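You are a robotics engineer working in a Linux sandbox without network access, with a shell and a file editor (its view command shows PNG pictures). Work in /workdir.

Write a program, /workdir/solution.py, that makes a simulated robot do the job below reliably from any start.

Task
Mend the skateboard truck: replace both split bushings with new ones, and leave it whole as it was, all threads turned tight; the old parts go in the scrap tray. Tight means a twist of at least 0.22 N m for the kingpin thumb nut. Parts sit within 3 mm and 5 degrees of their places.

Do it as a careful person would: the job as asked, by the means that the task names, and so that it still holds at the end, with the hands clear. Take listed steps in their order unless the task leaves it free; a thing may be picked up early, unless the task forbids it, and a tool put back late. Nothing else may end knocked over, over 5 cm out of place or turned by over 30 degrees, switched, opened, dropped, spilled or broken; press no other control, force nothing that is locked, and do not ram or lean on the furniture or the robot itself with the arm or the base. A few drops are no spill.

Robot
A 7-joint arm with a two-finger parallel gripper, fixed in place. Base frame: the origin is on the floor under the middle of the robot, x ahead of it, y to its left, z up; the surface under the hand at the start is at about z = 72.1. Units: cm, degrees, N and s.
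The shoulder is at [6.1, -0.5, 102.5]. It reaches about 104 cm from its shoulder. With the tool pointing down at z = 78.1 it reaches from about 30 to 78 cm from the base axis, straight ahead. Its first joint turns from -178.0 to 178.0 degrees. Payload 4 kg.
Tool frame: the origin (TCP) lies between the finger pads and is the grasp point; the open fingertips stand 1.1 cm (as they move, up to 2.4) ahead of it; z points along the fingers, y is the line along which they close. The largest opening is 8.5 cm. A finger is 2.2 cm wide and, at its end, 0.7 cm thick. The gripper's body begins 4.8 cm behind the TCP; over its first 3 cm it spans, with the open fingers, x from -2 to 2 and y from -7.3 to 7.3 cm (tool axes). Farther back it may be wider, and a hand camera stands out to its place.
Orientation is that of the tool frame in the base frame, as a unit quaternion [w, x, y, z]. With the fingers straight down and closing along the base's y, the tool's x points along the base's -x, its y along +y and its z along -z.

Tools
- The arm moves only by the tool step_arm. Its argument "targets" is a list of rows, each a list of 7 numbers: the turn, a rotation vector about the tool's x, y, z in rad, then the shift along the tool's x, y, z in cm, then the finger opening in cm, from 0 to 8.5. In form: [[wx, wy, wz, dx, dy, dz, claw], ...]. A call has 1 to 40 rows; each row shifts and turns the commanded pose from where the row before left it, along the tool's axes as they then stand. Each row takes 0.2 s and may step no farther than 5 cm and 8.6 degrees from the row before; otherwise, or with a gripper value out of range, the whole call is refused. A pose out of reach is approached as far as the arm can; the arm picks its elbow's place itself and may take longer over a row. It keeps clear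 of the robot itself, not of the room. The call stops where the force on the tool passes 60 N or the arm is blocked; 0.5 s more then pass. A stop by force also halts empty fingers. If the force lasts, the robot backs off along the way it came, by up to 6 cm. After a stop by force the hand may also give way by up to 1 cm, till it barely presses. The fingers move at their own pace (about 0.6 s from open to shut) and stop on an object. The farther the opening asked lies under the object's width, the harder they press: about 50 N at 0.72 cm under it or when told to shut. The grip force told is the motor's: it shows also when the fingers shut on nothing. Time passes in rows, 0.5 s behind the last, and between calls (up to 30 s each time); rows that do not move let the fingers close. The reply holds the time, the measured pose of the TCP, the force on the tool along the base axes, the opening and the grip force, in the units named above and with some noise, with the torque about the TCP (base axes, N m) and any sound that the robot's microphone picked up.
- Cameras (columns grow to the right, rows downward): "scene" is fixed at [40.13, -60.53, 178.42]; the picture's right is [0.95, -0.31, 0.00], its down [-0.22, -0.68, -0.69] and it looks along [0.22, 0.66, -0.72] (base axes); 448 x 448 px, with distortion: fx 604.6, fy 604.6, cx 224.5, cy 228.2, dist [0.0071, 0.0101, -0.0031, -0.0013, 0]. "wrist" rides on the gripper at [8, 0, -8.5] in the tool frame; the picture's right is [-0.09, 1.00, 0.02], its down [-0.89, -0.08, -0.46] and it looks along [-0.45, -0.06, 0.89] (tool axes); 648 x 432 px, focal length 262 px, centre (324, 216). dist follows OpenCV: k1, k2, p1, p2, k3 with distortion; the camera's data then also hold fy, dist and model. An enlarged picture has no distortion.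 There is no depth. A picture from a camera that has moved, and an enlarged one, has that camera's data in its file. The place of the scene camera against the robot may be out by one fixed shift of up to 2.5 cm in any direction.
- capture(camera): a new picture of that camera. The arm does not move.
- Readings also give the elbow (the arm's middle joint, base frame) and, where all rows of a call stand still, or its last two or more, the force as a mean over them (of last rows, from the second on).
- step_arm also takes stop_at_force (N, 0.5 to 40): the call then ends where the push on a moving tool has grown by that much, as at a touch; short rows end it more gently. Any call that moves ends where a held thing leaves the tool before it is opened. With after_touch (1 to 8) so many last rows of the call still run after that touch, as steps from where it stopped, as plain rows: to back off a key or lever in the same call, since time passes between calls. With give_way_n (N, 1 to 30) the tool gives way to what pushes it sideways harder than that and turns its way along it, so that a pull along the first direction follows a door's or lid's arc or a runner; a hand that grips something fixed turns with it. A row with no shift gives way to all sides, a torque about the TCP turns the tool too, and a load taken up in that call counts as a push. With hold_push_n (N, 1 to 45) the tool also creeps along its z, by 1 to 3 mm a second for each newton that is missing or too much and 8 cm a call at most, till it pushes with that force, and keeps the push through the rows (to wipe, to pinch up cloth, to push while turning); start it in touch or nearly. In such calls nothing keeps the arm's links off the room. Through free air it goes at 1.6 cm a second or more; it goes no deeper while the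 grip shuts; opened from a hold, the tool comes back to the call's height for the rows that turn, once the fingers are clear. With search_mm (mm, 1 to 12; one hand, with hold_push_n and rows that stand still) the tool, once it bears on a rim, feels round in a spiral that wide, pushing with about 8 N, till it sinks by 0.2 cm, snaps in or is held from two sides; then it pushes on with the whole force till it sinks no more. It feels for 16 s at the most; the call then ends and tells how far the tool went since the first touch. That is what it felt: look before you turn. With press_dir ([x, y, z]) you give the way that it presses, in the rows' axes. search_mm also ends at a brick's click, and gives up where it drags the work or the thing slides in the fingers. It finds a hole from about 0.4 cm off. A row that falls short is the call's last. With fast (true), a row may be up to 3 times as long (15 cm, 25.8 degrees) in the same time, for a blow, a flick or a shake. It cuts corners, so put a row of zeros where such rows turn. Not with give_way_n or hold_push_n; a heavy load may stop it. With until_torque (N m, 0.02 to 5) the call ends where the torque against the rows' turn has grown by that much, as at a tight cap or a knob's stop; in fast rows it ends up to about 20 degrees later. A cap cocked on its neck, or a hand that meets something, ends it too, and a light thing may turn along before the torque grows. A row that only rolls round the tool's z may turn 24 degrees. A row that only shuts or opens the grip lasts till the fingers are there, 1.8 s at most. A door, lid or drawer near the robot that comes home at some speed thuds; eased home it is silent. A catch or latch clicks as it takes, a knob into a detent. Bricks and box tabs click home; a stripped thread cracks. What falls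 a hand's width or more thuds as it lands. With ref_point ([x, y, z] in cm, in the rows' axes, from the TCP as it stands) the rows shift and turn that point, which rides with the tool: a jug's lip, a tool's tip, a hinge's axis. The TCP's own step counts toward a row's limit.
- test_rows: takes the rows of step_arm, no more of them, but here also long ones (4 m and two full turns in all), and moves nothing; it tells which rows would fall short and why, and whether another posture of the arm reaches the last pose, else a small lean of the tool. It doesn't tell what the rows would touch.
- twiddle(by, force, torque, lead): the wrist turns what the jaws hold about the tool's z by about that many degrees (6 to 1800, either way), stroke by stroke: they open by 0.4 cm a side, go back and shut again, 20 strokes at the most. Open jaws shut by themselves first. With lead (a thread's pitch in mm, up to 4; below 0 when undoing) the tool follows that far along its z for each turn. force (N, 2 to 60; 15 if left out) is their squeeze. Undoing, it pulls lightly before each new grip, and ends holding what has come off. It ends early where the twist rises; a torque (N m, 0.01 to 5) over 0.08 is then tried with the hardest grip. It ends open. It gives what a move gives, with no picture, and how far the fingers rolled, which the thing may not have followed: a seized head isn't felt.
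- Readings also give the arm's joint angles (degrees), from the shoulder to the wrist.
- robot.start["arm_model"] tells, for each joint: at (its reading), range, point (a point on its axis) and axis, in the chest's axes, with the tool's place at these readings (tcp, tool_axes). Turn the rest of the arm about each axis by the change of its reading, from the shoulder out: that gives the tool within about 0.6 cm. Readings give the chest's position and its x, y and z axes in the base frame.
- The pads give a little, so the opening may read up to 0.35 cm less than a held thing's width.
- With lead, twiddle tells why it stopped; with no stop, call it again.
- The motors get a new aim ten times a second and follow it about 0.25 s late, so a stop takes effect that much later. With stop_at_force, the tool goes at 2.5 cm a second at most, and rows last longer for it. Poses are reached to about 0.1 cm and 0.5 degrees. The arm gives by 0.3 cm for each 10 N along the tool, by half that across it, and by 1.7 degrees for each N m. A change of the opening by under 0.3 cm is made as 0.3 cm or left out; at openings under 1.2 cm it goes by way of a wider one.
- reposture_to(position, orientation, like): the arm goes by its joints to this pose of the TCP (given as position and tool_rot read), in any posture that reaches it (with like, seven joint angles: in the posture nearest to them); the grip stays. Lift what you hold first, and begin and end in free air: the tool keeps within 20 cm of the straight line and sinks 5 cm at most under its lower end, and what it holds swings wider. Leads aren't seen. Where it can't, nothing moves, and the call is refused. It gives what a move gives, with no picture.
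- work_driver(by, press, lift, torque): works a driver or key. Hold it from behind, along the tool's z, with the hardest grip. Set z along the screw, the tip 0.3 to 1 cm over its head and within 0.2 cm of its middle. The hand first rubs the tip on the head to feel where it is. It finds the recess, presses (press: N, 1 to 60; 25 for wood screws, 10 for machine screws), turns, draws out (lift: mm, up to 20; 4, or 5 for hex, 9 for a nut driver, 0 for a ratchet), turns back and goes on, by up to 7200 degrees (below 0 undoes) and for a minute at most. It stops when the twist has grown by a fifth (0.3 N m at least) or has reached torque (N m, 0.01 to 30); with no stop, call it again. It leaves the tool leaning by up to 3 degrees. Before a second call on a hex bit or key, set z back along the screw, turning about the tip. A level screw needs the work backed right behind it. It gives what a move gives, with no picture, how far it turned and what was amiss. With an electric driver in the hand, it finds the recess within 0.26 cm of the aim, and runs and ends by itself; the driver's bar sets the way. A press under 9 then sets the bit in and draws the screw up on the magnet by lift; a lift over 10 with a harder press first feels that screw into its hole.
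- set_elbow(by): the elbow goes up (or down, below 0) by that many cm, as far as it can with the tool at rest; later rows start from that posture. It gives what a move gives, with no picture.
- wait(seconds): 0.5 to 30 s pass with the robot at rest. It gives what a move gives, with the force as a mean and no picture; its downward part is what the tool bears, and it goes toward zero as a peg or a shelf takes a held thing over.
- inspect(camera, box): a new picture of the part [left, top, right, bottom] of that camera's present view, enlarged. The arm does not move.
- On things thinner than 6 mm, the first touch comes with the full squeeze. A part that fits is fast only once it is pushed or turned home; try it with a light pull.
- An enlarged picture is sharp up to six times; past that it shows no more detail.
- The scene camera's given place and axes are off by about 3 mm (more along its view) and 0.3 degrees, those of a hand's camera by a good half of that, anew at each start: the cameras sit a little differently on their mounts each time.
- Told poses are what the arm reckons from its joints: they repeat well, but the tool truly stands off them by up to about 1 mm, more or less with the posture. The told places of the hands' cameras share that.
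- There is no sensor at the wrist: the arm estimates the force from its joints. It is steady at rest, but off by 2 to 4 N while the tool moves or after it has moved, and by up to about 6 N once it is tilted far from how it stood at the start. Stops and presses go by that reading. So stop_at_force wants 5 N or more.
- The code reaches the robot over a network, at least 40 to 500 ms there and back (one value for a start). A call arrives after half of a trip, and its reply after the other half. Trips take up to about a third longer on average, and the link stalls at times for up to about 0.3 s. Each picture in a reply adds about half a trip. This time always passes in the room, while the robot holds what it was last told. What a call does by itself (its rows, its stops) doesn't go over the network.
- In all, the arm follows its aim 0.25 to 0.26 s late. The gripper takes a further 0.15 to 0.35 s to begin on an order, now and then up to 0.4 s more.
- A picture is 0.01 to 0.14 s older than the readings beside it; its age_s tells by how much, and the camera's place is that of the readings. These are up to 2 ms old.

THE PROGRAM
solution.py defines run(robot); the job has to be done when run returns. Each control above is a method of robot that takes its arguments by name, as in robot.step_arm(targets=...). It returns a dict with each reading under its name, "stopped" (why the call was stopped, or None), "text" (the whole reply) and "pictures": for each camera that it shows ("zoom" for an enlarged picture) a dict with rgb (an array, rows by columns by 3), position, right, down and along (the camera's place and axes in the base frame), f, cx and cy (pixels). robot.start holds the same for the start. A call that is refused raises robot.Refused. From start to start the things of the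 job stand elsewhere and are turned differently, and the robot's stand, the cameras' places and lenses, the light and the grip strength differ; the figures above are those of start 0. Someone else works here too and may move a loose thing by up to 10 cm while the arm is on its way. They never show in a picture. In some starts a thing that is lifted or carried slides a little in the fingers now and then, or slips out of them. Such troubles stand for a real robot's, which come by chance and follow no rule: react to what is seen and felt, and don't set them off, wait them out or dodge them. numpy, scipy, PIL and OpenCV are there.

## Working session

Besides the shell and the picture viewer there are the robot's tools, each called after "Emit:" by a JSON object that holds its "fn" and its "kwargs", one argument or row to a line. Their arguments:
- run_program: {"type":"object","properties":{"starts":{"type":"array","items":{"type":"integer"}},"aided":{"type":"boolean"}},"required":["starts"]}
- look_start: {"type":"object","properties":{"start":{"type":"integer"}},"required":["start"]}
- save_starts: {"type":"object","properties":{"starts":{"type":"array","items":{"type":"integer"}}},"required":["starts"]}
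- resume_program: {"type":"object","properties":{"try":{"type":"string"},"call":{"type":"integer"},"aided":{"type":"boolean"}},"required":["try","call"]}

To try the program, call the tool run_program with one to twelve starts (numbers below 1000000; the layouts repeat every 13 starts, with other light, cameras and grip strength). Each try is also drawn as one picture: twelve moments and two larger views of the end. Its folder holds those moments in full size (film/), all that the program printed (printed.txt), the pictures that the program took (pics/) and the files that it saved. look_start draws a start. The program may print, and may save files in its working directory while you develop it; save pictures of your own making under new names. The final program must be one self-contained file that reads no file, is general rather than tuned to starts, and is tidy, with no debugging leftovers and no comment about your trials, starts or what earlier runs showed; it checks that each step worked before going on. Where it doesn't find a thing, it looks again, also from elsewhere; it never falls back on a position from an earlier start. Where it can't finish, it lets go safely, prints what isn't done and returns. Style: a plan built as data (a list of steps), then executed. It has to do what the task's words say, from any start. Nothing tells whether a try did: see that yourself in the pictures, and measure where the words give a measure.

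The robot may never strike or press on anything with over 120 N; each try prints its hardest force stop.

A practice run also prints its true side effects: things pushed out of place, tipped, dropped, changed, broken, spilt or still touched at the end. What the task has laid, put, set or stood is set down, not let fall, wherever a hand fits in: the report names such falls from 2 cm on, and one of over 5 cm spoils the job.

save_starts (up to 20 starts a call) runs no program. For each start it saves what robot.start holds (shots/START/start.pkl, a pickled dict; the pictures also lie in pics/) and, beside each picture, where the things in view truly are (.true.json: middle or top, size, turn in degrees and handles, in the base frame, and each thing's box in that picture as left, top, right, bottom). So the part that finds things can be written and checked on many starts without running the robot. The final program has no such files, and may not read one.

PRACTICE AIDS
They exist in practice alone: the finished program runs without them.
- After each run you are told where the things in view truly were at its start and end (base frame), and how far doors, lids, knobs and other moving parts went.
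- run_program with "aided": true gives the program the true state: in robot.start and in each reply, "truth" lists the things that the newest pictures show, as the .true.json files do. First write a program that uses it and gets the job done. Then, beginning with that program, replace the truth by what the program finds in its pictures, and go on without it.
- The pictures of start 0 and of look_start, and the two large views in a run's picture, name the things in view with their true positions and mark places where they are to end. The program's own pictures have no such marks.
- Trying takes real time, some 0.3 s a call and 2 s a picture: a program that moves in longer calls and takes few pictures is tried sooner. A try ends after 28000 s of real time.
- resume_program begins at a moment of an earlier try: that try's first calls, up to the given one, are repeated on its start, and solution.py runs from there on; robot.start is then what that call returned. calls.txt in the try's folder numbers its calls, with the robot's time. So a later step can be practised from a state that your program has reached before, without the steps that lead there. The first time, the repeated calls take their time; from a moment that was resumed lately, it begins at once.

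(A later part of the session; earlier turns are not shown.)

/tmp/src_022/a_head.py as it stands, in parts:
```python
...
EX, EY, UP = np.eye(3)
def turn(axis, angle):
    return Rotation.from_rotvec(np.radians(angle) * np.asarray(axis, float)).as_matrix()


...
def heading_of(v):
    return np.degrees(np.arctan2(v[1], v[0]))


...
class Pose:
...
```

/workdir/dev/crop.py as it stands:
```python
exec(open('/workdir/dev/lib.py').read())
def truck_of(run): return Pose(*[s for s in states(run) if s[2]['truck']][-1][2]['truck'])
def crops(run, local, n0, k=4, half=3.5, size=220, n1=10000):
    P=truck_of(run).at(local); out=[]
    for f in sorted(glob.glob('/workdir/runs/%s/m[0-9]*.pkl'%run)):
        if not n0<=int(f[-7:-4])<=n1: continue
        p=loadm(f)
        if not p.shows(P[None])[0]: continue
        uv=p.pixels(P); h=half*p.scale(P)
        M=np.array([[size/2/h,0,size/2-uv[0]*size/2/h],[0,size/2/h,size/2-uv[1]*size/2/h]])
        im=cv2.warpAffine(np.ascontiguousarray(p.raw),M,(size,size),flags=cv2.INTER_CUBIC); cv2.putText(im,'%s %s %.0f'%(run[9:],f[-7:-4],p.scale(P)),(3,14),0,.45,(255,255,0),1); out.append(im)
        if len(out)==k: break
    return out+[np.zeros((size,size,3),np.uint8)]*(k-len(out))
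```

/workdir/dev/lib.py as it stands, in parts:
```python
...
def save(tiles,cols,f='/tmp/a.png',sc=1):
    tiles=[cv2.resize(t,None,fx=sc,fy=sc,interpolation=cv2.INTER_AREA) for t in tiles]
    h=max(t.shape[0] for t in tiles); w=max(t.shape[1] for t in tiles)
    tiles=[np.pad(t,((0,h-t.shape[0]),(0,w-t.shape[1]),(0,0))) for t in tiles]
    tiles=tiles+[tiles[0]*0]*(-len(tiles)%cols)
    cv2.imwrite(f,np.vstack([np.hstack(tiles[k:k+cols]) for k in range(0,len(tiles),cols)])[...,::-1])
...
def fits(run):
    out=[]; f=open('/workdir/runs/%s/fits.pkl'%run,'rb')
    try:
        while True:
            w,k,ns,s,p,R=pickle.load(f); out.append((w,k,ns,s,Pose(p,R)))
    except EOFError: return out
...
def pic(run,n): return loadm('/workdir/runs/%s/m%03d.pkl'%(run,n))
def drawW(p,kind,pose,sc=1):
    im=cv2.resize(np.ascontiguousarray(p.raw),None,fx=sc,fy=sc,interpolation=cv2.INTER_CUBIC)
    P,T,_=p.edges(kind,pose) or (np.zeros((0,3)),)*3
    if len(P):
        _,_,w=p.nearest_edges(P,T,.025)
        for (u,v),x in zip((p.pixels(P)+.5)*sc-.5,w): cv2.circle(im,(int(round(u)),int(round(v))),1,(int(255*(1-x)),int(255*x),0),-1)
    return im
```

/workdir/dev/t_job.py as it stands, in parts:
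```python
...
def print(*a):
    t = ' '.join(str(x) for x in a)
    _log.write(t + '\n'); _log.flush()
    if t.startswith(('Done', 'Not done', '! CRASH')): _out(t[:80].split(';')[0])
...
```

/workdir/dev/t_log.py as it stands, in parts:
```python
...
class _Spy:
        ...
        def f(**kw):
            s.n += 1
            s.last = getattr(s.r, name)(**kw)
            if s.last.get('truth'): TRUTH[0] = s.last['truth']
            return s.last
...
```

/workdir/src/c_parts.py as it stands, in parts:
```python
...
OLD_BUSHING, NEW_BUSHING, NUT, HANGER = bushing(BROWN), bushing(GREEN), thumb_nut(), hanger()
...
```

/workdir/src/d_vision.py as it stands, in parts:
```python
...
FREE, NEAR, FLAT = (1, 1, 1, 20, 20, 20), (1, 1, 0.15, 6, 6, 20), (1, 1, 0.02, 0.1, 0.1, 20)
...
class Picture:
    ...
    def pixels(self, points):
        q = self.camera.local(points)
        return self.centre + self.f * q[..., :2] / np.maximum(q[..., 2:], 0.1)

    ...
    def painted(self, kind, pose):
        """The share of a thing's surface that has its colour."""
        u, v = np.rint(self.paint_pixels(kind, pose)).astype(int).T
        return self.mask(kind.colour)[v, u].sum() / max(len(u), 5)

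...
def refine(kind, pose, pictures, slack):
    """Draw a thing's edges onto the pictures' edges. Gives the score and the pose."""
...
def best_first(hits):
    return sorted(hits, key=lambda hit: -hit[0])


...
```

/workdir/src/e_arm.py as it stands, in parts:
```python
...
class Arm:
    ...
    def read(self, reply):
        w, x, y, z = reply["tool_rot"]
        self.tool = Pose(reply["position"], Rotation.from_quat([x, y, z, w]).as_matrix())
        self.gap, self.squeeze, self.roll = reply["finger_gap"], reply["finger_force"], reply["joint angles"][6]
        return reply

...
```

View /tmp/a.png

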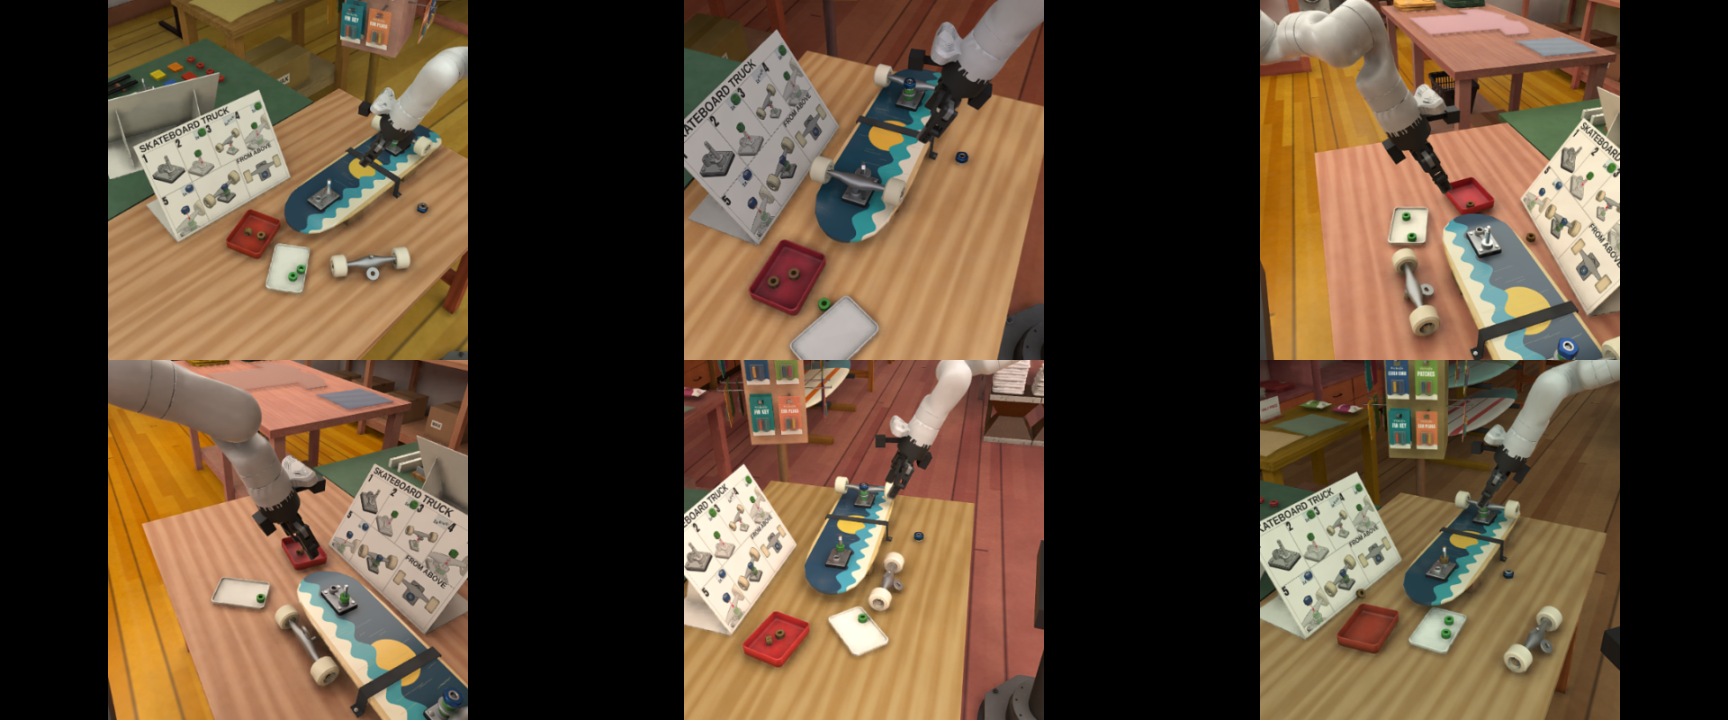

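```bash
cd /workdir && python3 - <<'E'
exec(open('/workdir/dev/crop.py').read())
T=[]
run='025_start20'
F=[f for f in fits(run) if f[2][0]==72][0]
for n in (72,74):
    p=pic(run,n)
    r=best_first(refine(NUT,F[4]@Pose(R=turn(EX,f)@turn(UP,a)),[p],FREE) for a in range(0,72,12) for f in (0,180))
    print([(round(s,2),np.degrees(q.z).round(),round(heading_of(q.R[2])%72)) for s,q in r[:4]],p.painted(NUT,r[0][1]), p.hsv[tuple(p.pixels(F[4].p).astype(int)[::-1])])
    for im in (p.raw,drawW(p,NUT,r[0][1])):
        u,v=p.pixels(F[4].p).astype(int); T.append(np.pad(im,((130,130),(130,130),(0,0)))[v:v+260,u:u+260])
save(T,4)
E
```

```text
[(np.float64(0.44), array([-18., -55.,  -0.]), 4), (np.float64(0.43), array([-18., -54.,  -0.]), 14), (np.float64(0.41), array([-18., -54.,  -0.]), 22), (np.float64(0.38), array([-17., -55.,  -0.]), 70)] 0.5319148936170213 [205.881   0.774   0.265]
[(np.float64(0.3), array([19., 54.,  3.]), 31), (np.float64(0.3), array([18., 54.,  3.]), 20), (np.float64(0.29), array([17., 55.,  2.]), 5), (np.float64(0.28), array([19., 54.,  2.]), 44)] 1.0 [210.242   0.804   0.635]
```

View /tmp/a.png

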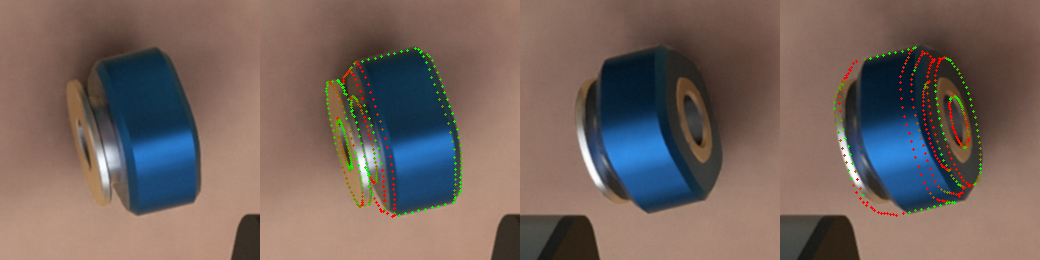

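```bash
cd /workdir && wc -l src/*.py && cat src/a_head.py src/b_shapes.py src/c_parts.py
```

```text
   95 src/a_head.py
   83 src/b_shapes.py
  142 src/c_parts.py
  185 src/d_vision.py
  124 src/e_arm.py
  281 src/f_bench.py
  287 src/g_job.py
   72 src/h_plan.py
 1269 total
"""Replace both split bushings of a skateboard truck.

The parts are found in the wrist camera's pictures by fitting their outlines, also while they are held.
Lengths are in cm, angles in degrees and forces in N; places are in the base frame unless said otherwise.
"""
import itertools

import cv2
import numpy as np
from numpy.lib.stride_tricks import sliding_window_view
from scipy.spatial import ConvexHull
from scipy.spatial.transform import Rotation

# ---------------------------------------------------------------- geometry

EX, EY, UP = np.eye(3)


def turn(axis, angle):
    return Rotation.from_rotvec(np.radians(angle) * np.asarray(axis, float)).as_matrix()


def rotvec(R):
    return Rotation.from_matrix(R).as_rotvec()


def unit(v):
    return v / np.maximum(np.linalg.norm(v, axis=-1, keepdims=True), 1e-9)


def level(v):
    return v * [1, 1, 0]


def way(heading):
    return turn(UP, heading)[:, 0]


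def heading_of(v):
    return np.degrees(np.arctan2(v[1], v[0]))


def wrap(angle):
    return (angle + 180) % 360 - 180


def angle_between(a, b):
    return np.degrees(np.arctan2(np.linalg.norm(np.cross(a, b)), a @ b))


def turn_between(a, b):
    """The angle by which two poses differ."""
    return np.degrees(np.linalg.norm(rotvec(a.R.T @ b.R)))


def swing(a, b):
    """The shortest turn from direction a to direction b."""
    return turn(unit(np.cross(a, b)), angle_between(a, b))


def pointing_down(heading, lean=0.0):
    """The tool downward, its camera looking toward the heading. A lean turns the camera's view steeper."""
    return turn(UP, heading) @ turn(EY, 180 + lean)


class Pose:
    def __init__(self, p=(0, 0, 0), R=np.eye(3)):
        self.p, self.R = np.array(p, float), np.array(R, float)

    def __matmul__(self, other):
        return Pose(self.at(other.p), self.R @ other.R)

    def __add__(self, shift):
        return Pose(self.p + shift, self.R)

    def at(self, local):
        return np.asarray(local, float) @ self.R.T + self.p

    def local(self, points):
        return (points - self.p) @ self.R

    def inverse(self):
        return Pose(-self.p @ self.R, self.R.T)

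    def turned(self, R):
        return Pose(self.p, R @ self.R)

    @property
    def z(self):
        return self.R[:, 2]


def corners(xs, ys, zs):
    return np.array(list(itertools.product(xs, ys, zs)), float)



# ---------------------------------------------------------------- shapes

AROUND = np.linspace(0, 2 * np.pi, 60, endpoint=False)


def ring(height, radius, lobes=0.0, depth=None, shift=(0, 0)):
    """A cross-section: a circle, a five-lobed curve or an ellipse."""
    wave = lobes * np.cos(5 * AROUND)
    return np.stack([shift[0] + (radius + wave) * np.cos(AROUND),
                     shift[1] + ((depth or radius) + wave) * np.sin(AROUND), np.full_like(AROUND, height)], -1)


def oblong(height, length, width, corner):
    """A cross-section: a rectangle with round corners."""
    half = np.array([length, width]) / 2
    square = np.c_[np.cos(AROUND), np.sin(AROUND)]
    outline = half * square / np.abs(square).max(1, keepdims=True)
    core = outline.clip(corner - half, half - corner)
    return np.c_[core + corner * unit(outline - core), np.full_like(AROUND, height)]


def hull_planes(points):
    return np.unique(ConvexHull(points).equations.round(4), axis=0)


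def path_inside(planes, points, eye):
    """How far each line from a point to the eye runs inside a convex body."""
    slope = unit(eye - points) @ planes[:, :3].T
    slope[np.abs(slope) < 1e-9] = 1e-9
    crossing = -(points @ planes[:, :3].T + planes[:, 3]) / slope
    return np.where(slope > 0, crossing, 1e9).min(1) - np.where(slope < 0, crossing, 0).max(1).clip(0)


class Solid:
    """A nearly convex body, spanned by rings. If it is sharp, each ring shows as an edge."""

    def __init__(self, rings, place=Pose(), sharp=True):
        self.rings, self.sharp = place.at(np.array(rings)), sharp
        self.axis = unit(self.rings[-1].mean(0) - self.rings[0].mean(0))
        self.points = self.rings[:, ::3].reshape(-1, 3)
        self.tangents = unit(np.roll(self.rings, -1, 1) - np.roll(self.rings, 1, 1))
        self.normals = unit(np.cross(self.tangents[1:] + self.tangents[:-1], np.diff(self.rings, axis=0)))
        self.planes = hull_planes(self.points)

    def edges(self, eye):
        """Points and directions of the rims and flanks that face the eye."""
        facing = np.sum(self.normals * (eye - self.rings[1:]), -1)
        front = np.vstack([(self.rings[0] - eye) @ self.axis, facing, (eye - self.rings[-1]) @ self.axis]) > 0
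        rims = (front[1:] | front[:-1]) & self.sharp
        points, tangents = [self.rings[rims]], [self.tangents[rims]]
        for i, j in np.argwhere(facing * np.roll(facing, 1, 1) < 0):
            share = facing[i, j] / (facing[i, j] - facing[i, j - 1])
            a, b = (1 - share) * self.rings[i:i + 2, j] + share * self.rings[i:i + 2, j - 1]
            count = int(np.linalg.norm(b - a) / 0.14)
            points.append(np.linspace(a, b, count + 2)[1:-1])
            tangents.append(np.tile(unit(b - a), (count, 1)))
        return np.vstack(points), np.vstack(tangents)


def fingertip(gap):
    """How far the fingertips stand ahead of the TCP."""
    return 2.4 - 5.7 + np.sqrt(5.7 ** 2 - (gap / 2 - 0.63) ** 2)


def finger_pieces(gap):
    """Corner points of the pads, their backs and their links, in the tool frame."""
    tip, inner = fingertip(gap), gap / 2
    pad = corners((-1.1, 1.1), (inner, inner + 0.7), (tip - 3.75, tip))
    back = corners((-0.8, 0.8), (inner + 0.7, inner + 1.4), (tip - 4.5, tip - 0.9))
    link = np.vstack([corners((-1.5, 1.5), (inner + 0.1, inner + 2.2), (tip - 3.9,)),
                      corners((-2, 2), (0.9, 5.0 + 0.27 * gap), (-7.8,)),
                      corners((-2, 2), (3.9 + 0.4 * gap,), (-4.8,))])
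    return [piece * [1, side, 1] for side in (1, -1) for piece in (pad, back, link)]


def hand_points(*gaps):
    """Points all over the wrist, its cameras and the fingers at these openings, in the tool frame."""
    pieces = [corners((-4, 4), (-4.5, 4.5), (-7, -31)), corners((4, 10.5), (-4.5, 4.5), (-7, -12)),
              corners((-7.5, 9.5), (-4.5, 4.5), (-10, -22))]
    pieces += [piece for gap in gaps for piece in finger_pieces(gap)]
    return np.unique(np.vstack([np.linspace(p[:, None], p[None], 7).reshape(-1, 3) for p in pieces]).round(2), axis=0)


# ---------------------------------------------------------------- what the things look like

PLAY = 1.2  # how much wider than a part the fingers open


class Kind:
    """A sort of thing, round its middle. Its first solid is the one that it is best told by.

    paint are points that show its colour (hue from, hue to, saturation from, saturation to); grain is the number
    of pixels to the cm that it is searched at; rests are the ways it can lie, each with the turns worth trying.
    """

    def __init__(self, solids, paint, colour, grain, rests):
        self.solids, self.paint, self.colour, self.grain, self.rests = solids, np.vstack(paint), colour, grain, rests
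        self.points = np.vstack([solid.points for solid in solids])
        self.radius = np.linalg.norm(self.points, axis=1).max()
        self.blocks = [solid.points for solid in solids]
        self.sure = 0.4 if len(solids) > 2 else 0.5  # the score from which a match is believed

    def bottom(self, pose):
        return pose.at(self.points)[:, 2].min()

    def turned(self, pose):
        return [pose.turned(turn(UP, yaw)) for yaw in self.rests[0][1]]

    def lying(self, spot):
        """All the poses in which it may lie on a spot."""
        poses = [Pose(R=turn(UP, yaw) @ rest) for rest, yaws in self.rests for yaw in yaws]
        return [pose + (spot - self.bottom(pose) * UP) for pose in poses]


class Tray(Kind):
    def __init__(self, length, width, height, taper, colour):
        rings = [oblong(0, length - taper, width - taper, 1), oblong(height, length, width, 1.1),
                 oblong(height, length - 0.5, width - 0.5, 0.9)]
        super().__init__([Solid(rings)], [oblong(height, length - 2, width - 2, 1)], colour, 4,
                         [(UPRIGHT, range(0, 180, 6))])
        wall = np.stack([rings[1], oblong(height, length - 1.2, width - 1.2, 1)], 1)
        self.blocks = [oblong(TRAY_FLOOR, length, width, 1), *np.concatenate([wall, np.roll(wall, 1, 0)], 1)]


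class Part(Kind):
    """A kind that goes on the kingpin.

    bore is the foot of its hole; twins are the turns that leave it alike; grip is the tool's pose for fitting it,
    and lean how far the tool may lean from that; ways are the turns of that grip in which it can be taken as well;
    widths are the fingers' gaps on it, across its hole and along it.
    """

    def __init__(self, *looks, bore, twins, grip, lean, ways, widths):
        super().__init__(*looks)
        self.bore, self.twins, self.grip, self.lean, self.widths = np.array(bore), np.array(twins), grip, lean, widths
        self.grips = [Pose(R=R @ turn(EX, roll)) @ grip @ Pose(R=turn(UP, flip))
                      for R in ways for roll in range(0, 360, 15) for flip in (0, 180)]

    def width(self, grip=None):
        return self.widths[int(abs((grip or self.grip).R[2, 1]) > 0.7)]

    def opened(self, grip=None):
        return self.width(grip) + PLAY

    def regarded(self, grip):
        """The same grip on that twin of the part on which it is most like the grip for fitting."""
        return Pose(R=self.twins[np.einsum("nij,jk,ik->n", self.twins, grip.R, self.grip.R).argmax()]) @ grip

    def suits_fitting(self, grip):
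        grip = self.regarded(grip)
        return angle_between(grip.z, self.grip.z) < self.lean and np.linalg.norm(grip.p - self.grip.p) < 2


def bushing(colour):
    half = [(0.6, 1.2), (0.7, 1.1), (0.7, 0.63), (0.6, 0.53)]
    profile = [(-height, radius) for height, radius in half[::-1]] + half
    return Part([Solid([ring(*corner) for corner in profile])], [ring(-0.7, 0.87), ring(0, 1.14), ring(0.7, 0.87)],
                colour, 16, [(UPRIGHT, [0]), (turn(EY, 90), range(0, 180, 15))],
                bore=(0, 0, -0.7), twins=SPINS + [turn(EX, 180) @ spin for spin in SPINS],
                grip=Pose((0, 0, 1.85), pointing_down(90)), lean=10, ways=ANY_WAY, widths=(2.35, 1.4))


def thumb_nut():
    washer = [(-0.965, 0.53), (-0.965, 1.3), (-0.81, 1.3), (-0.81, 0.9)]
    knob = [(-0.565, 0.9), (-0.565, 1.439, 0.064), (-0.405, 1.575, 0.072), (0.775, 1.575, 0.072),
            (0.935, 1.439, 0.064), (0.965, 0.846), (0.965, 0.593)]
    return Part([Solid([ring(*corner) for corner in profile]) for profile in (knob, washer)],
                [ring(-0.5, 1.43), ring(0.2, 1.5), ring(0.95, 1.15)], BLUE, 14,
                [(UPRIGHT, range(0, 72, 18)), (turn(EY, -90), range(0, 360, 15)), (turn(EY, 180), range(0, 72, 24))],
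                bore=(0, 0, -0.965), twins=SPINS,
                grip=Pose((0, 0, 1.55), pointing_down(90)), lean=10, ways=ANY_WAY, widths=(3.15, 1.9))


def hanger():
    axle = Pose(R=np.column_stack([EY, UP, EX]))
    eye = [(-0.6, 0.63), (-0.6, 1.67), (-0.54, 1.73), (-0.06, 1.73), (0, 1.67), (0, 0.63)]
    wheel = [(-1.815, 1.576), (-1.815, 2.5), (-1.415, 2.907), (1.415, 2.907), (1.815, 2.5), (1.815, 1.576)]
    half = [(7, 0.68, 0.68, (0, 0)), (4.2, 0.87, 0.86, (0, -0.09)), (1.5, 1.64, 1.21, (-0.09, -0.37))]
    sections = [(-x, *rest) for x, *rest in half] + [(0, 1.75, 1.25, (-0.11, -0.4))] + half[::-1]
    body = [ring(x, width, depth=height, shift=shift) for x, width, height, shift in sections]
    solids = [Solid([ring(*corner) for corner in eye], Pose((0, -3.205, -0.547))),
              Solid([ring(-3.3, 0.45), ring(-1.4, 0.55)], Pose((0, 1.2, 0)), sharp=False),
              *(Solid([ring(x + middle, r) for x, r in wheel], axle) for middle in (-8.625, 8.625)),
              *(Solid(piece, axle, sharp=False) for piece in (body[:2], body[1:-1], body[-2:]))]
    return Part(solids, [axle.at(section) for section in body[1:-1]], METAL, 5,
                [(turn(EX, roll), range(0, 360, 6)) for roll in (17, -59, 140)],
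                bore=(0, -3.205, -1.147), twins=[UPRIGHT],
                grip=Pose(R=turn(EX, -8)) @ Pose((-8.625, -2.25, 0.8), pointing_down(90)), lean=25,
                ways=[UPRIGHT, turn(UP, 180)], widths=(3.65, 3.65))


BLUE, GREEN, BROWN, RED = (172, 245, 0.35, 1), (75, 155, 0.2, 1), (-15, 55, 0.25, 1), (-25, 22, 0.45, 1)
WHITE, METAL = (0, 360, 0, 0.4), (0, 360, 0, 0.6)
UPRIGHT, SPINS, TRAY_FLOOR = np.eye(3), [turn(UP, yaw) for yaw in range(0, 360, 3)], 0.4
ANY_WAY = [turn(UP, yaw) for yaw in range(0, 180, 15)] + [turn(EY, 90)]
OLD_BUSHING, NEW_BUSHING, NUT, HANGER = bushing(BROWN), bushing(GREEN), thumb_nut(), hanger()
SCRAP_TRAY, SPARES_TRAY = Tray(14, 11, 2.95, 0.3, RED), Tray(15, 10, 1.2, 0.7, WHITE)

# The truck's frame: its origin is the foot of the kingpin, x runs along the axle, y from the kingpin to the axle.
TABLE, DECK, THREAD_START, PIN_TOP = -8.23, -2.5, 0.9, 4.8
LOWER_SEAT, HANGER_SEAT = Pose((0, 0, 0.7)), Pose((0, 3.205, 2.547))
UPPER_SEAT, NUT_SEAT = Pose((0, 0, 2.7)), Pose((0, 0, 4.365))
KINGPIN = [Solid([ring(0, 0.48), ring(PIN_TOP, 0.48)])]
TRUCK = Kind([Solid(s.rings, seat, s.sharp) for kind, seat in ((NUT, NUT_SEAT), (HANGER, HANGER_SEAT))
              for s in kind.solids], [NUT_SEAT.at(NUT.paint), ring(DECK, 3, shift=(3, -6))], BLUE, 5,
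             [(UPRIGHT, range(0, 360, 5))])
BOARD = np.vstack([ring(DECK, 9.6, depth=12, shift=(0, y)) for y in (3.3, -38.3)])
FIXTURES = {
    "deck": BOARD[BOARD[:, 1] < 12.5],
    "nose": BOARD - 0.7 * UP,
    "strap": corners((-10.6, 10.6), (-22.2, -19), (DECK + 0.4,)),
    "feet of the strap": corners((-13.5, 13.5), (-22.2, -19), (TABLE + 0.8,)),
    "baseplate": corners((-2.9, 2.9), (-2.3, 6.3), (-1.2,)),
    "pivot cup": ring(0, 1.2, shift=(0, 4.4)),
    "kingpin": ring(PIN_TOP, 1.1),
    "other truck": corners((-10.6, 10.6), (-37, -28), (5.5,)),
}
LEAFLET_FOOT = 13


def leaflet(foot, end):
    """Blocks for the room that the leaflet may take up behind the board, sloping back from its foot."""
    return [corners((foot + 0.36 * z, 45), (-30, end), (TABLE + z + 1,)) for z in range(4, 27)]
```

```bash
cd /workdir && cat src/d_vision.py src/e_arm.py
```

```text
# ---------------------------------------------------------------- pictures

# How far a guess may be out: three shifts and three turns, in the base axes.
FREE, NEAR, FLAT = (1, 1, 1, 20, 20, 20), (1, 1, 0.15, 6, 6, 20), (1, 1, 0.02, 0.1, 0.1, 20)
LEVEL, ON_PIN, SLIGHT = (1, 1, 1, 0.05, 0.05, 20), (0.03, 0.03, 0.5, 0.3, 0.3, 20), (0.05, 0.05, 0.05, 1, 1, 1)
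BORDER = 80  # pixels round the maps, for sliding over their rim


class Picture:
    """A picture with its camera, and the hand as it stood. The camera's place is corrected by shift."""

    def __init__(self, data, tool, gap, shift=(0, 0, 0)):
        self.rgb = cv2.GaussianBlur(np.asarray(data["rgb"], np.float32), (0, 0), 0.7)
        self.hsv = cv2.cvtColor(self.rgb / 255, cv2.COLOR_RGB2HSV)
        self.camera = Pose(data["position"], np.column_stack([data[k] for k in ("right", "down", "along")]))
        self.camera += tool.R @ shift
        self.eye, self.f, self.centre = self.camera.p, data["f"], np.array([data["cx"], data["cy"]]) - 0.5
        self.size = np.array(self.rgb.shape[1::-1])
        self.tool, self.cover = tool, [(hull_planes(piece), tool) for piece in finger_pieces(gap)]
        self.known_maps = {}

    def behind(self, solids, pose):
        """Note that these solids hide what lies behind them."""
        self.cover += [(solid.planes, pose) for solid in solids]
        return self

    def pixels(self, points):
        q = self.camera.local(points)
        return self.centre + self.f * q[..., :2] / np.maximum(q[..., 2:], 0.1)

    def scale(self, point):
        """Pixels to the cm at that point."""
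        return self.f / max(self.camera.local(point)[2], 1.0)

    def on_level(self, uv, z):
        """Where the pixels' rays meet the height z."""
        xy = (np.asarray(uv, float) - self.centre) / self.f
        rays = np.concatenate([xy, np.ones_like(xy[..., :1])], -1) @ self.camera.R.T
        return self.eye + rays * (z - self.eye[2]) / np.minimum(rays[..., 2:], -0.01)

    def shows(self, points, cover=()):
        uv = self.pixels(points)
        seen = np.all((uv > 3) & (uv < self.size - 4), -1)
        for planes, pose in [*cover, *self.cover]:
            seen[seen] = path_inside(planes, pose.local(points[seen]), pose.local(self.eye)) < 0.2
        return seen

    def edges(self, kind, pose):
        """Points and directions of the edges that a thing would show; None if too little of it is in view.

        With them come weights that pick out its first solid, or low ones for all edges if that solid is hidden.
        """
        edges = [solid.edges(pose.local(self.eye)) for solid in kind.solids]
        points, tangents = map(np.vstack, zip(*edges))
        first = np.arange(len(points)) < len(edges[0][0])
        seen = self.shows(pose.at(points), [(solid.planes, pose) for solid in kind.solids])
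        if seen.mean() < 0.15:
            return None
        telling = first[seen] / first[seen].mean() if seen[first].mean() > 0.15 else np.full(seen.sum(), 0.6)
        return pose.at(points[seen]), tangents[seen] @ pose.R.T, telling

    def mask(self, colour):
        hue, saturation = self.hsv[..., 0], self.hsv[..., 1]
        return ((hue - colour[0]) % 360 <= colour[1] - colour[0]) & (saturation == saturation.clip(*colour[2:]))

    def bleach(self, points):
        """Take the colour out of the patch that these points span."""
        cv2.fillConvexPoly(self.hsv, cv2.convexHull(np.rint(self.pixels(points)).astype(np.int32)), (0, 0, 0))

    def paint_pixels(self, kind, pose):
        points = pose.at(kind.paint)
        return self.pixels(points[self.shows(points, [(solid.planes, pose) for solid in kind.solids])])

    def painted(self, kind, pose):
        """The share of a thing's surface that has its colour."""
        u, v = np.rint(self.paint_pixels(kind, pose)).astype(int).T
        return self.mask(kind.colour)[v, u].sum() / max(len(u), 5)

    def sample(self, uv):
        uv = uv.astype(np.float32)
        return cv2.remap(self.rgb, uv[..., 0], uv[..., 1], cv2.INTER_LINEAR, borderMode=cv2.BORDER_REPLICATE)

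    def nearest_edges(self, points, tangents, spread):
        """Look across each model edge for a picture edge about spread cm away at most.

        Gives the directions looked in, the distances in pixels and how clear the edges are (0 to 1).
        """
        uv = self.pixels(points)
        along = unit(self.pixels(points + 0.01 * tangents) - uv)
        across = along[:, ::-1] * [1, -1]
        sigma = max(spread * self.scale(points.mean(0)), 0.8)
        steps = np.arange(-int(2.5 * sigma) - 3, int(2.5 * sigma) + 4)
        line = uv[:, None] + steps[:, None] * across[:, None]
        colour = sum(self.sample(line + k * along[:, None]) for k in (-3, -1.5, 0, 1.5, 3)) / 5
        slope = np.linalg.norm(colour[:, 2:] - colour[:, :-2], axis=-1) / (colour[:, 1:-1].mean(-1) + 40)
        before, here, after = slope[:, :-2], slope[:, 1:-1], slope[:, 2:]
        clear = (here >= before) * (here > after) * here ** 2 / (here ** 2 + 0.07 ** 2)
        offset = steps[2:-2] + (0.5 * (after - before) / np.maximum(2 * here - before - after, 1e-6)).clip(-1, 1)
        clear *= np.exp(-0.5 * (offset / sigma) ** 2)
        best = np.arange(len(uv)), clear.argmax(1)
        return across, offset[best], clear[best]

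    def maps(self, zoom, colour):
        """Of the shrunken picture: how clearly an edge runs in each of eight directions, and where the colour is."""
        if (zoom, colour) not in self.known_maps:
            small, mask = (cv2.resize(np.float32(image), None, fx=zoom, fy=zoom, interpolation=cv2.INTER_AREA)
                           for image in (self.rgb, self.mask(colour)))
            light = 4 * (small.mean(-1, keepdims=True) + 40)
            du, dv = cv2.Sobel(small, -1, 1, 0) / light, cv2.Sobel(small, -1, 0, 1) / light
            energy = np.array([np.sum((dv * np.cos(a) - du * np.sin(a)) ** 2, -1) for a in np.arange(8) * np.pi / 8])
            edges = energy / (energy + 0.12 ** 2) * (energy / (energy + np.roll(energy, 4, 0) + 1e-9)) ** 4
            edges = [cv2.GaussianBlur(cv2.dilate(edge, None), (0, 0), 1) for edge in edges]
            self.known_maps[zoom, colour] = np.pad(np.float32([*edges, mask]), [(0, 0), (BORDER,) * 2, (BORDER,) * 2])
        return self.known_maps[zoom, colour]


def score_of(all_edges, first_edges, paint):
    """The score of a match (0 to 1), from how well all edges, those of the first solid and the colour agree."""
    return np.sqrt(all_edges * first_edges) * np.minimum(1.5 * paint, 1)


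def slide(kind, pose, picture, radius):
    """Slide a thing level, by up to radius, to where it matches the picture best. Gives the score and the pose."""
    edges = picture.edges(kind, pose)
    if not edges:
        return 0.0, pose
    zoom = min(2 ** (round(2 * np.log2(kind.grain / picture.scale(pose.p))) / 2), 1)
    reach = min(int(radius * zoom * picture.scale(pose.p)), BORDER - 1)
    windows = sliding_window_view(picture.maps(zoom, kind.colour), (2 * reach + 1,) * 2, (1, 2))

    def round_about(layers, pixels):
        u, v = ((pixels + 0.5) * zoom).astype(int).T + BORDER - reach
        return windows[layers, v, u] / max(len(u), 5)

    points, tangents, telling = (part[::len(part) // 200 + 1] for part in edges)
    uv = picture.pixels(points)
    directions = np.rint(heading_of((picture.pixels(points + 0.01 * tangents) - uv).T) / 22.5).astype(int) % 8
    agreement, paint = round_about(directions, uv), round_about(8, picture.paint_pixels(kind, pose))
    scores = score_of(agreement.sum(0), np.tensordot(np.float32(telling), agreement, 1), paint.sum(0))
    shift = (np.array(np.unravel_index(scores.argmax(), scores.shape)[::-1]) - reach) / zoom
    middle = points.mean(0)
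    return scores.max(), pose + (picture.on_level(picture.pixels(middle) + shift, middle[2]) - middle)


def refine(kind, pose, pictures, slack):
    """Draw a thing's edges onto the pictures' edges. Gives the score and the pose."""
    prior = 1 / np.r_[slack[:3], np.radians(slack[3:])] ** 2
    start = pose
    for width in np.r_[np.geomspace(2 / kind.grain, 0.025, 9), 0.025, 0.025]:
        normal = np.diag(prior)
        pull = prior * np.r_[start.p - pose.p, rotvec(start.R @ pose.R.T)]
        agreement = dict.fromkeys(pictures, (0, 0))
        for picture in pictures:
            edges = picture.edges(kind, pose)
            if not edges:
                continue
            points, tangents, telling = edges
            across, offset, weight = picture.nearest_edges(points, tangents, width)
            q = picture.camera.local(points)
            slope = np.c_[across, -np.sum(across * q[:, :2], 1) / q[:, 2]] * (picture.f / q[:, 2:])
            slope = slope @ picture.camera.R.T
            J = np.c_[slope, np.cross(points - pose.p, slope)]
            W = weight / (2 + 6 * width * picture.scale(pose.p)) ** 2
            normal += J.T @ (W[:, None] * J)
            pull += J.T @ (W * offset)
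            agreement[picture] = weight.mean(), np.mean(telling * weight)
        step = np.linalg.solve(normal, pull)
        pose = Pose(pose.p + step[:3], Rotation.from_rotvec(step[3:]).as_matrix() @ pose.R)
    return np.mean([score_of(*agreement[picture], picture.painted(kind, pose)) for picture in pictures]), pose


def slack_of(kind):
    return FLAT if isinstance(kind, Tray) else FREE


def best_first(hits):
    return sorted(hits, key=lambda hit: -hit[0])


def match(kind, guesses, pictures, radius, slack):
    """The score and pose of the best fit near any of the guesses."""
    hits = best_first(slide(kind, guess, pictures[0], radius) for guess in guesses)
    return best_first(refine(kind, pose, pictures, slack) for _, pose in hits[:8])[0]


# ---------------------------------------------------------------- the arm

UPPER_ARM, FOREARM, HAND = 42.1, 31.4, 31.0


class Setback(Exception):
    """Something did not go as planned."""


class Lost(Setback):
    """A thing was not found, though it was looked for everywhere."""


def ensure(condition, trouble):
    if not condition:
        raise Setback(trouble)


class Arm:
    def __init__(self, robot):
        self.robot = robot
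        self.read(robot.start)
        self.opening = min(self.gap, 8.5)
        self.shoulder = np.add(robot.start["chest position"], robot.start["arm_model"]["point"][1])
        self.first_view = Picture(robot.start["pictures"]["wrist"], self.tool, self.gap)
        self.mount = self.tool.inverse() @ self.first_view.camera
        self.camera_shift = np.zeros(3)

    def read(self, reply):
        w, x, y, z = reply["tool_rot"]
        self.tool = Pose(reply["position"], Rotation.from_quat([x, y, z, w]).as_matrix())
        self.gap, self.squeeze, self.roll = reply["finger_gap"], reply["finger_force"], reply["joint angles"][6]
        return reply

    def call(self, name, **arguments):
        return self.read(getattr(self.robot, name)(**arguments))

    def look(self, point=None, radius=None):
        """A picture of the wrist camera: whole, or enlarged round a point."""
        if point is None:
            data = self.robot.capture(camera="wrist")["pictures"]["wrist"]
        else:
            view = self.first_view
            point = view.tool.at(self.tool.local(point))
            half = view.size * np.clip(radius * view.scale(point) / view.size[1], 1 / 12, 1 / 2)
            middle = np.clip(view.pixels(point), half, view.size - half)
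            box = [int(round(edge)) for edge in np.r_[middle - half, middle + half]]
            data = self.robot.inspect(camera="wrist", box=box)["pictures"]["zoom"]
        return Picture(data, self.tool, self.gap, self.camera_shift)

    def inward(self, point):
        """The heading from a point back to the robot, at which the wrist is in the middle of its range."""
        return heading_of(self.shoulder - point)

    def strain(self, pose):
        """How awkward a pose is with the elbow up, from 0 on; infinite if it is out of reach."""
        reach = pose.p - HAND * pose.z - self.shoulder
        length, side = np.linalg.norm(reach), unit(np.cross(UP, reach))
        if not 30 < length < 72.3:
            return np.inf
        droop = np.degrees(np.arccos((length ** 2 + FOREARM ** 2 - UPPER_ARM ** 2) / (2 * length * FOREARM)))
        forearm = turn(side, droop) @ reach
        hinge = np.cross(forearm, pose.z)
        twist, bend = angle_between(hinge, side), angle_between(forearm, pose.z)
        roll = angle_between(hinge, -pose.R[:, 1])
        return (twist / 90) ** 2 + (roll / 150) ** 2 if twist < 85 and 15 < bend < 110 and roll < 150 else np.inf

    def vantage(self, point, distance, aside=0.0):
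        """A pose in reach from which the camera looks down on a point, or on a place aside from it."""
        heading = self.inward(point)
        for lean in (25, 15, 35, 5, 45, -5, -15):
            R = pointing_down(heading, lean)
            pose = Pose(point + aside * way(heading + 90) - R @ self.mount.at((0, 0, distance)), R)
            if self.strain(pose) < np.inf:
                return pose
        return None

    def raise_elbow(self, point):
        """Go to a point in free air, into the posture with the elbow up and the wrist untwisted."""
        x, y, z, w = Rotation.from_matrix(pointing_down(self.inward(point))).as_quat().tolist()
        self.call("reposture_to", position=point.tolist(), orientation=[w, x, y, z],
                  like=[float(heading_of(point)), 20, 0, 75, 0, 85, 0])

    def line(self, start, end, stride):
        """Evenly spaced poses from start to end, the wrist turning the way that keeps it off its stop."""
        states = []
        for pose in (start, end):
            lean = swing(-UP, pose.z)
            roll = wrap(heading_of(-lean.T @ pose.R[:, 0]) - self.inward(pose.p))
            if abs(roll) > 150 and abs(self.roll) > 100:
                roll = self.roll + wrap(roll - self.roll)
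            states.append(np.r_[pose.p, np.degrees(rotvec(lean)), roll])
        change = states[1] - states[0]
        angle = np.linalg.norm(change[3:6]) + abs(change[6]) + abs(wrap(self.inward(end.p) - self.inward(start.p)))
        count = int(max(np.linalg.norm(change[:3]) / stride, angle / 7.5)) + 1
        return [Pose(s[:3], turn(s[3:6], 1) @ pointing_down(s[6] + self.inward(s[:3])))
                for s in np.linspace(*states, count + 1)[1:]]

    def step(self, rows, **options):
        """Run rows of a turn and a shift. Tells whether they ended at a touch that was asked for."""
        for first in range(0, len(rows), 40):
            targets = [[*map(float, row), float(self.opening)] for row in rows[first:first + 40]]
            reply = self.call("step_arm", targets=targets, **options)
            if "asked" in (reply["stopped"] or ""):
                return True
            ensure(not reply["stopped"] or "search_mm" in options, reply["stopped"])
        return False

    def move(self, *waypoints, stride=1.5, **options):
        poses = [self.tool]
        for waypoint in waypoints:
            poses += self.line(poses[-1], waypoint, stride)
        steps = [a.inverse() @ b for a, b in zip(poses, poses[1:])]
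        return self.step([np.r_[rotvec(s.R), s.p] for s in steps] + [np.zeros(6)], **options)

    def feel(self, target, force=8, stride=0.2):
        """Move slowly till the hand meets something. Tells whether it did."""
        return self.move(target, stride=stride, stop_at_force=force)

    def set_opening(self, opening):
        self.opening = opening
        self.step(np.zeros((2, 6)))
```

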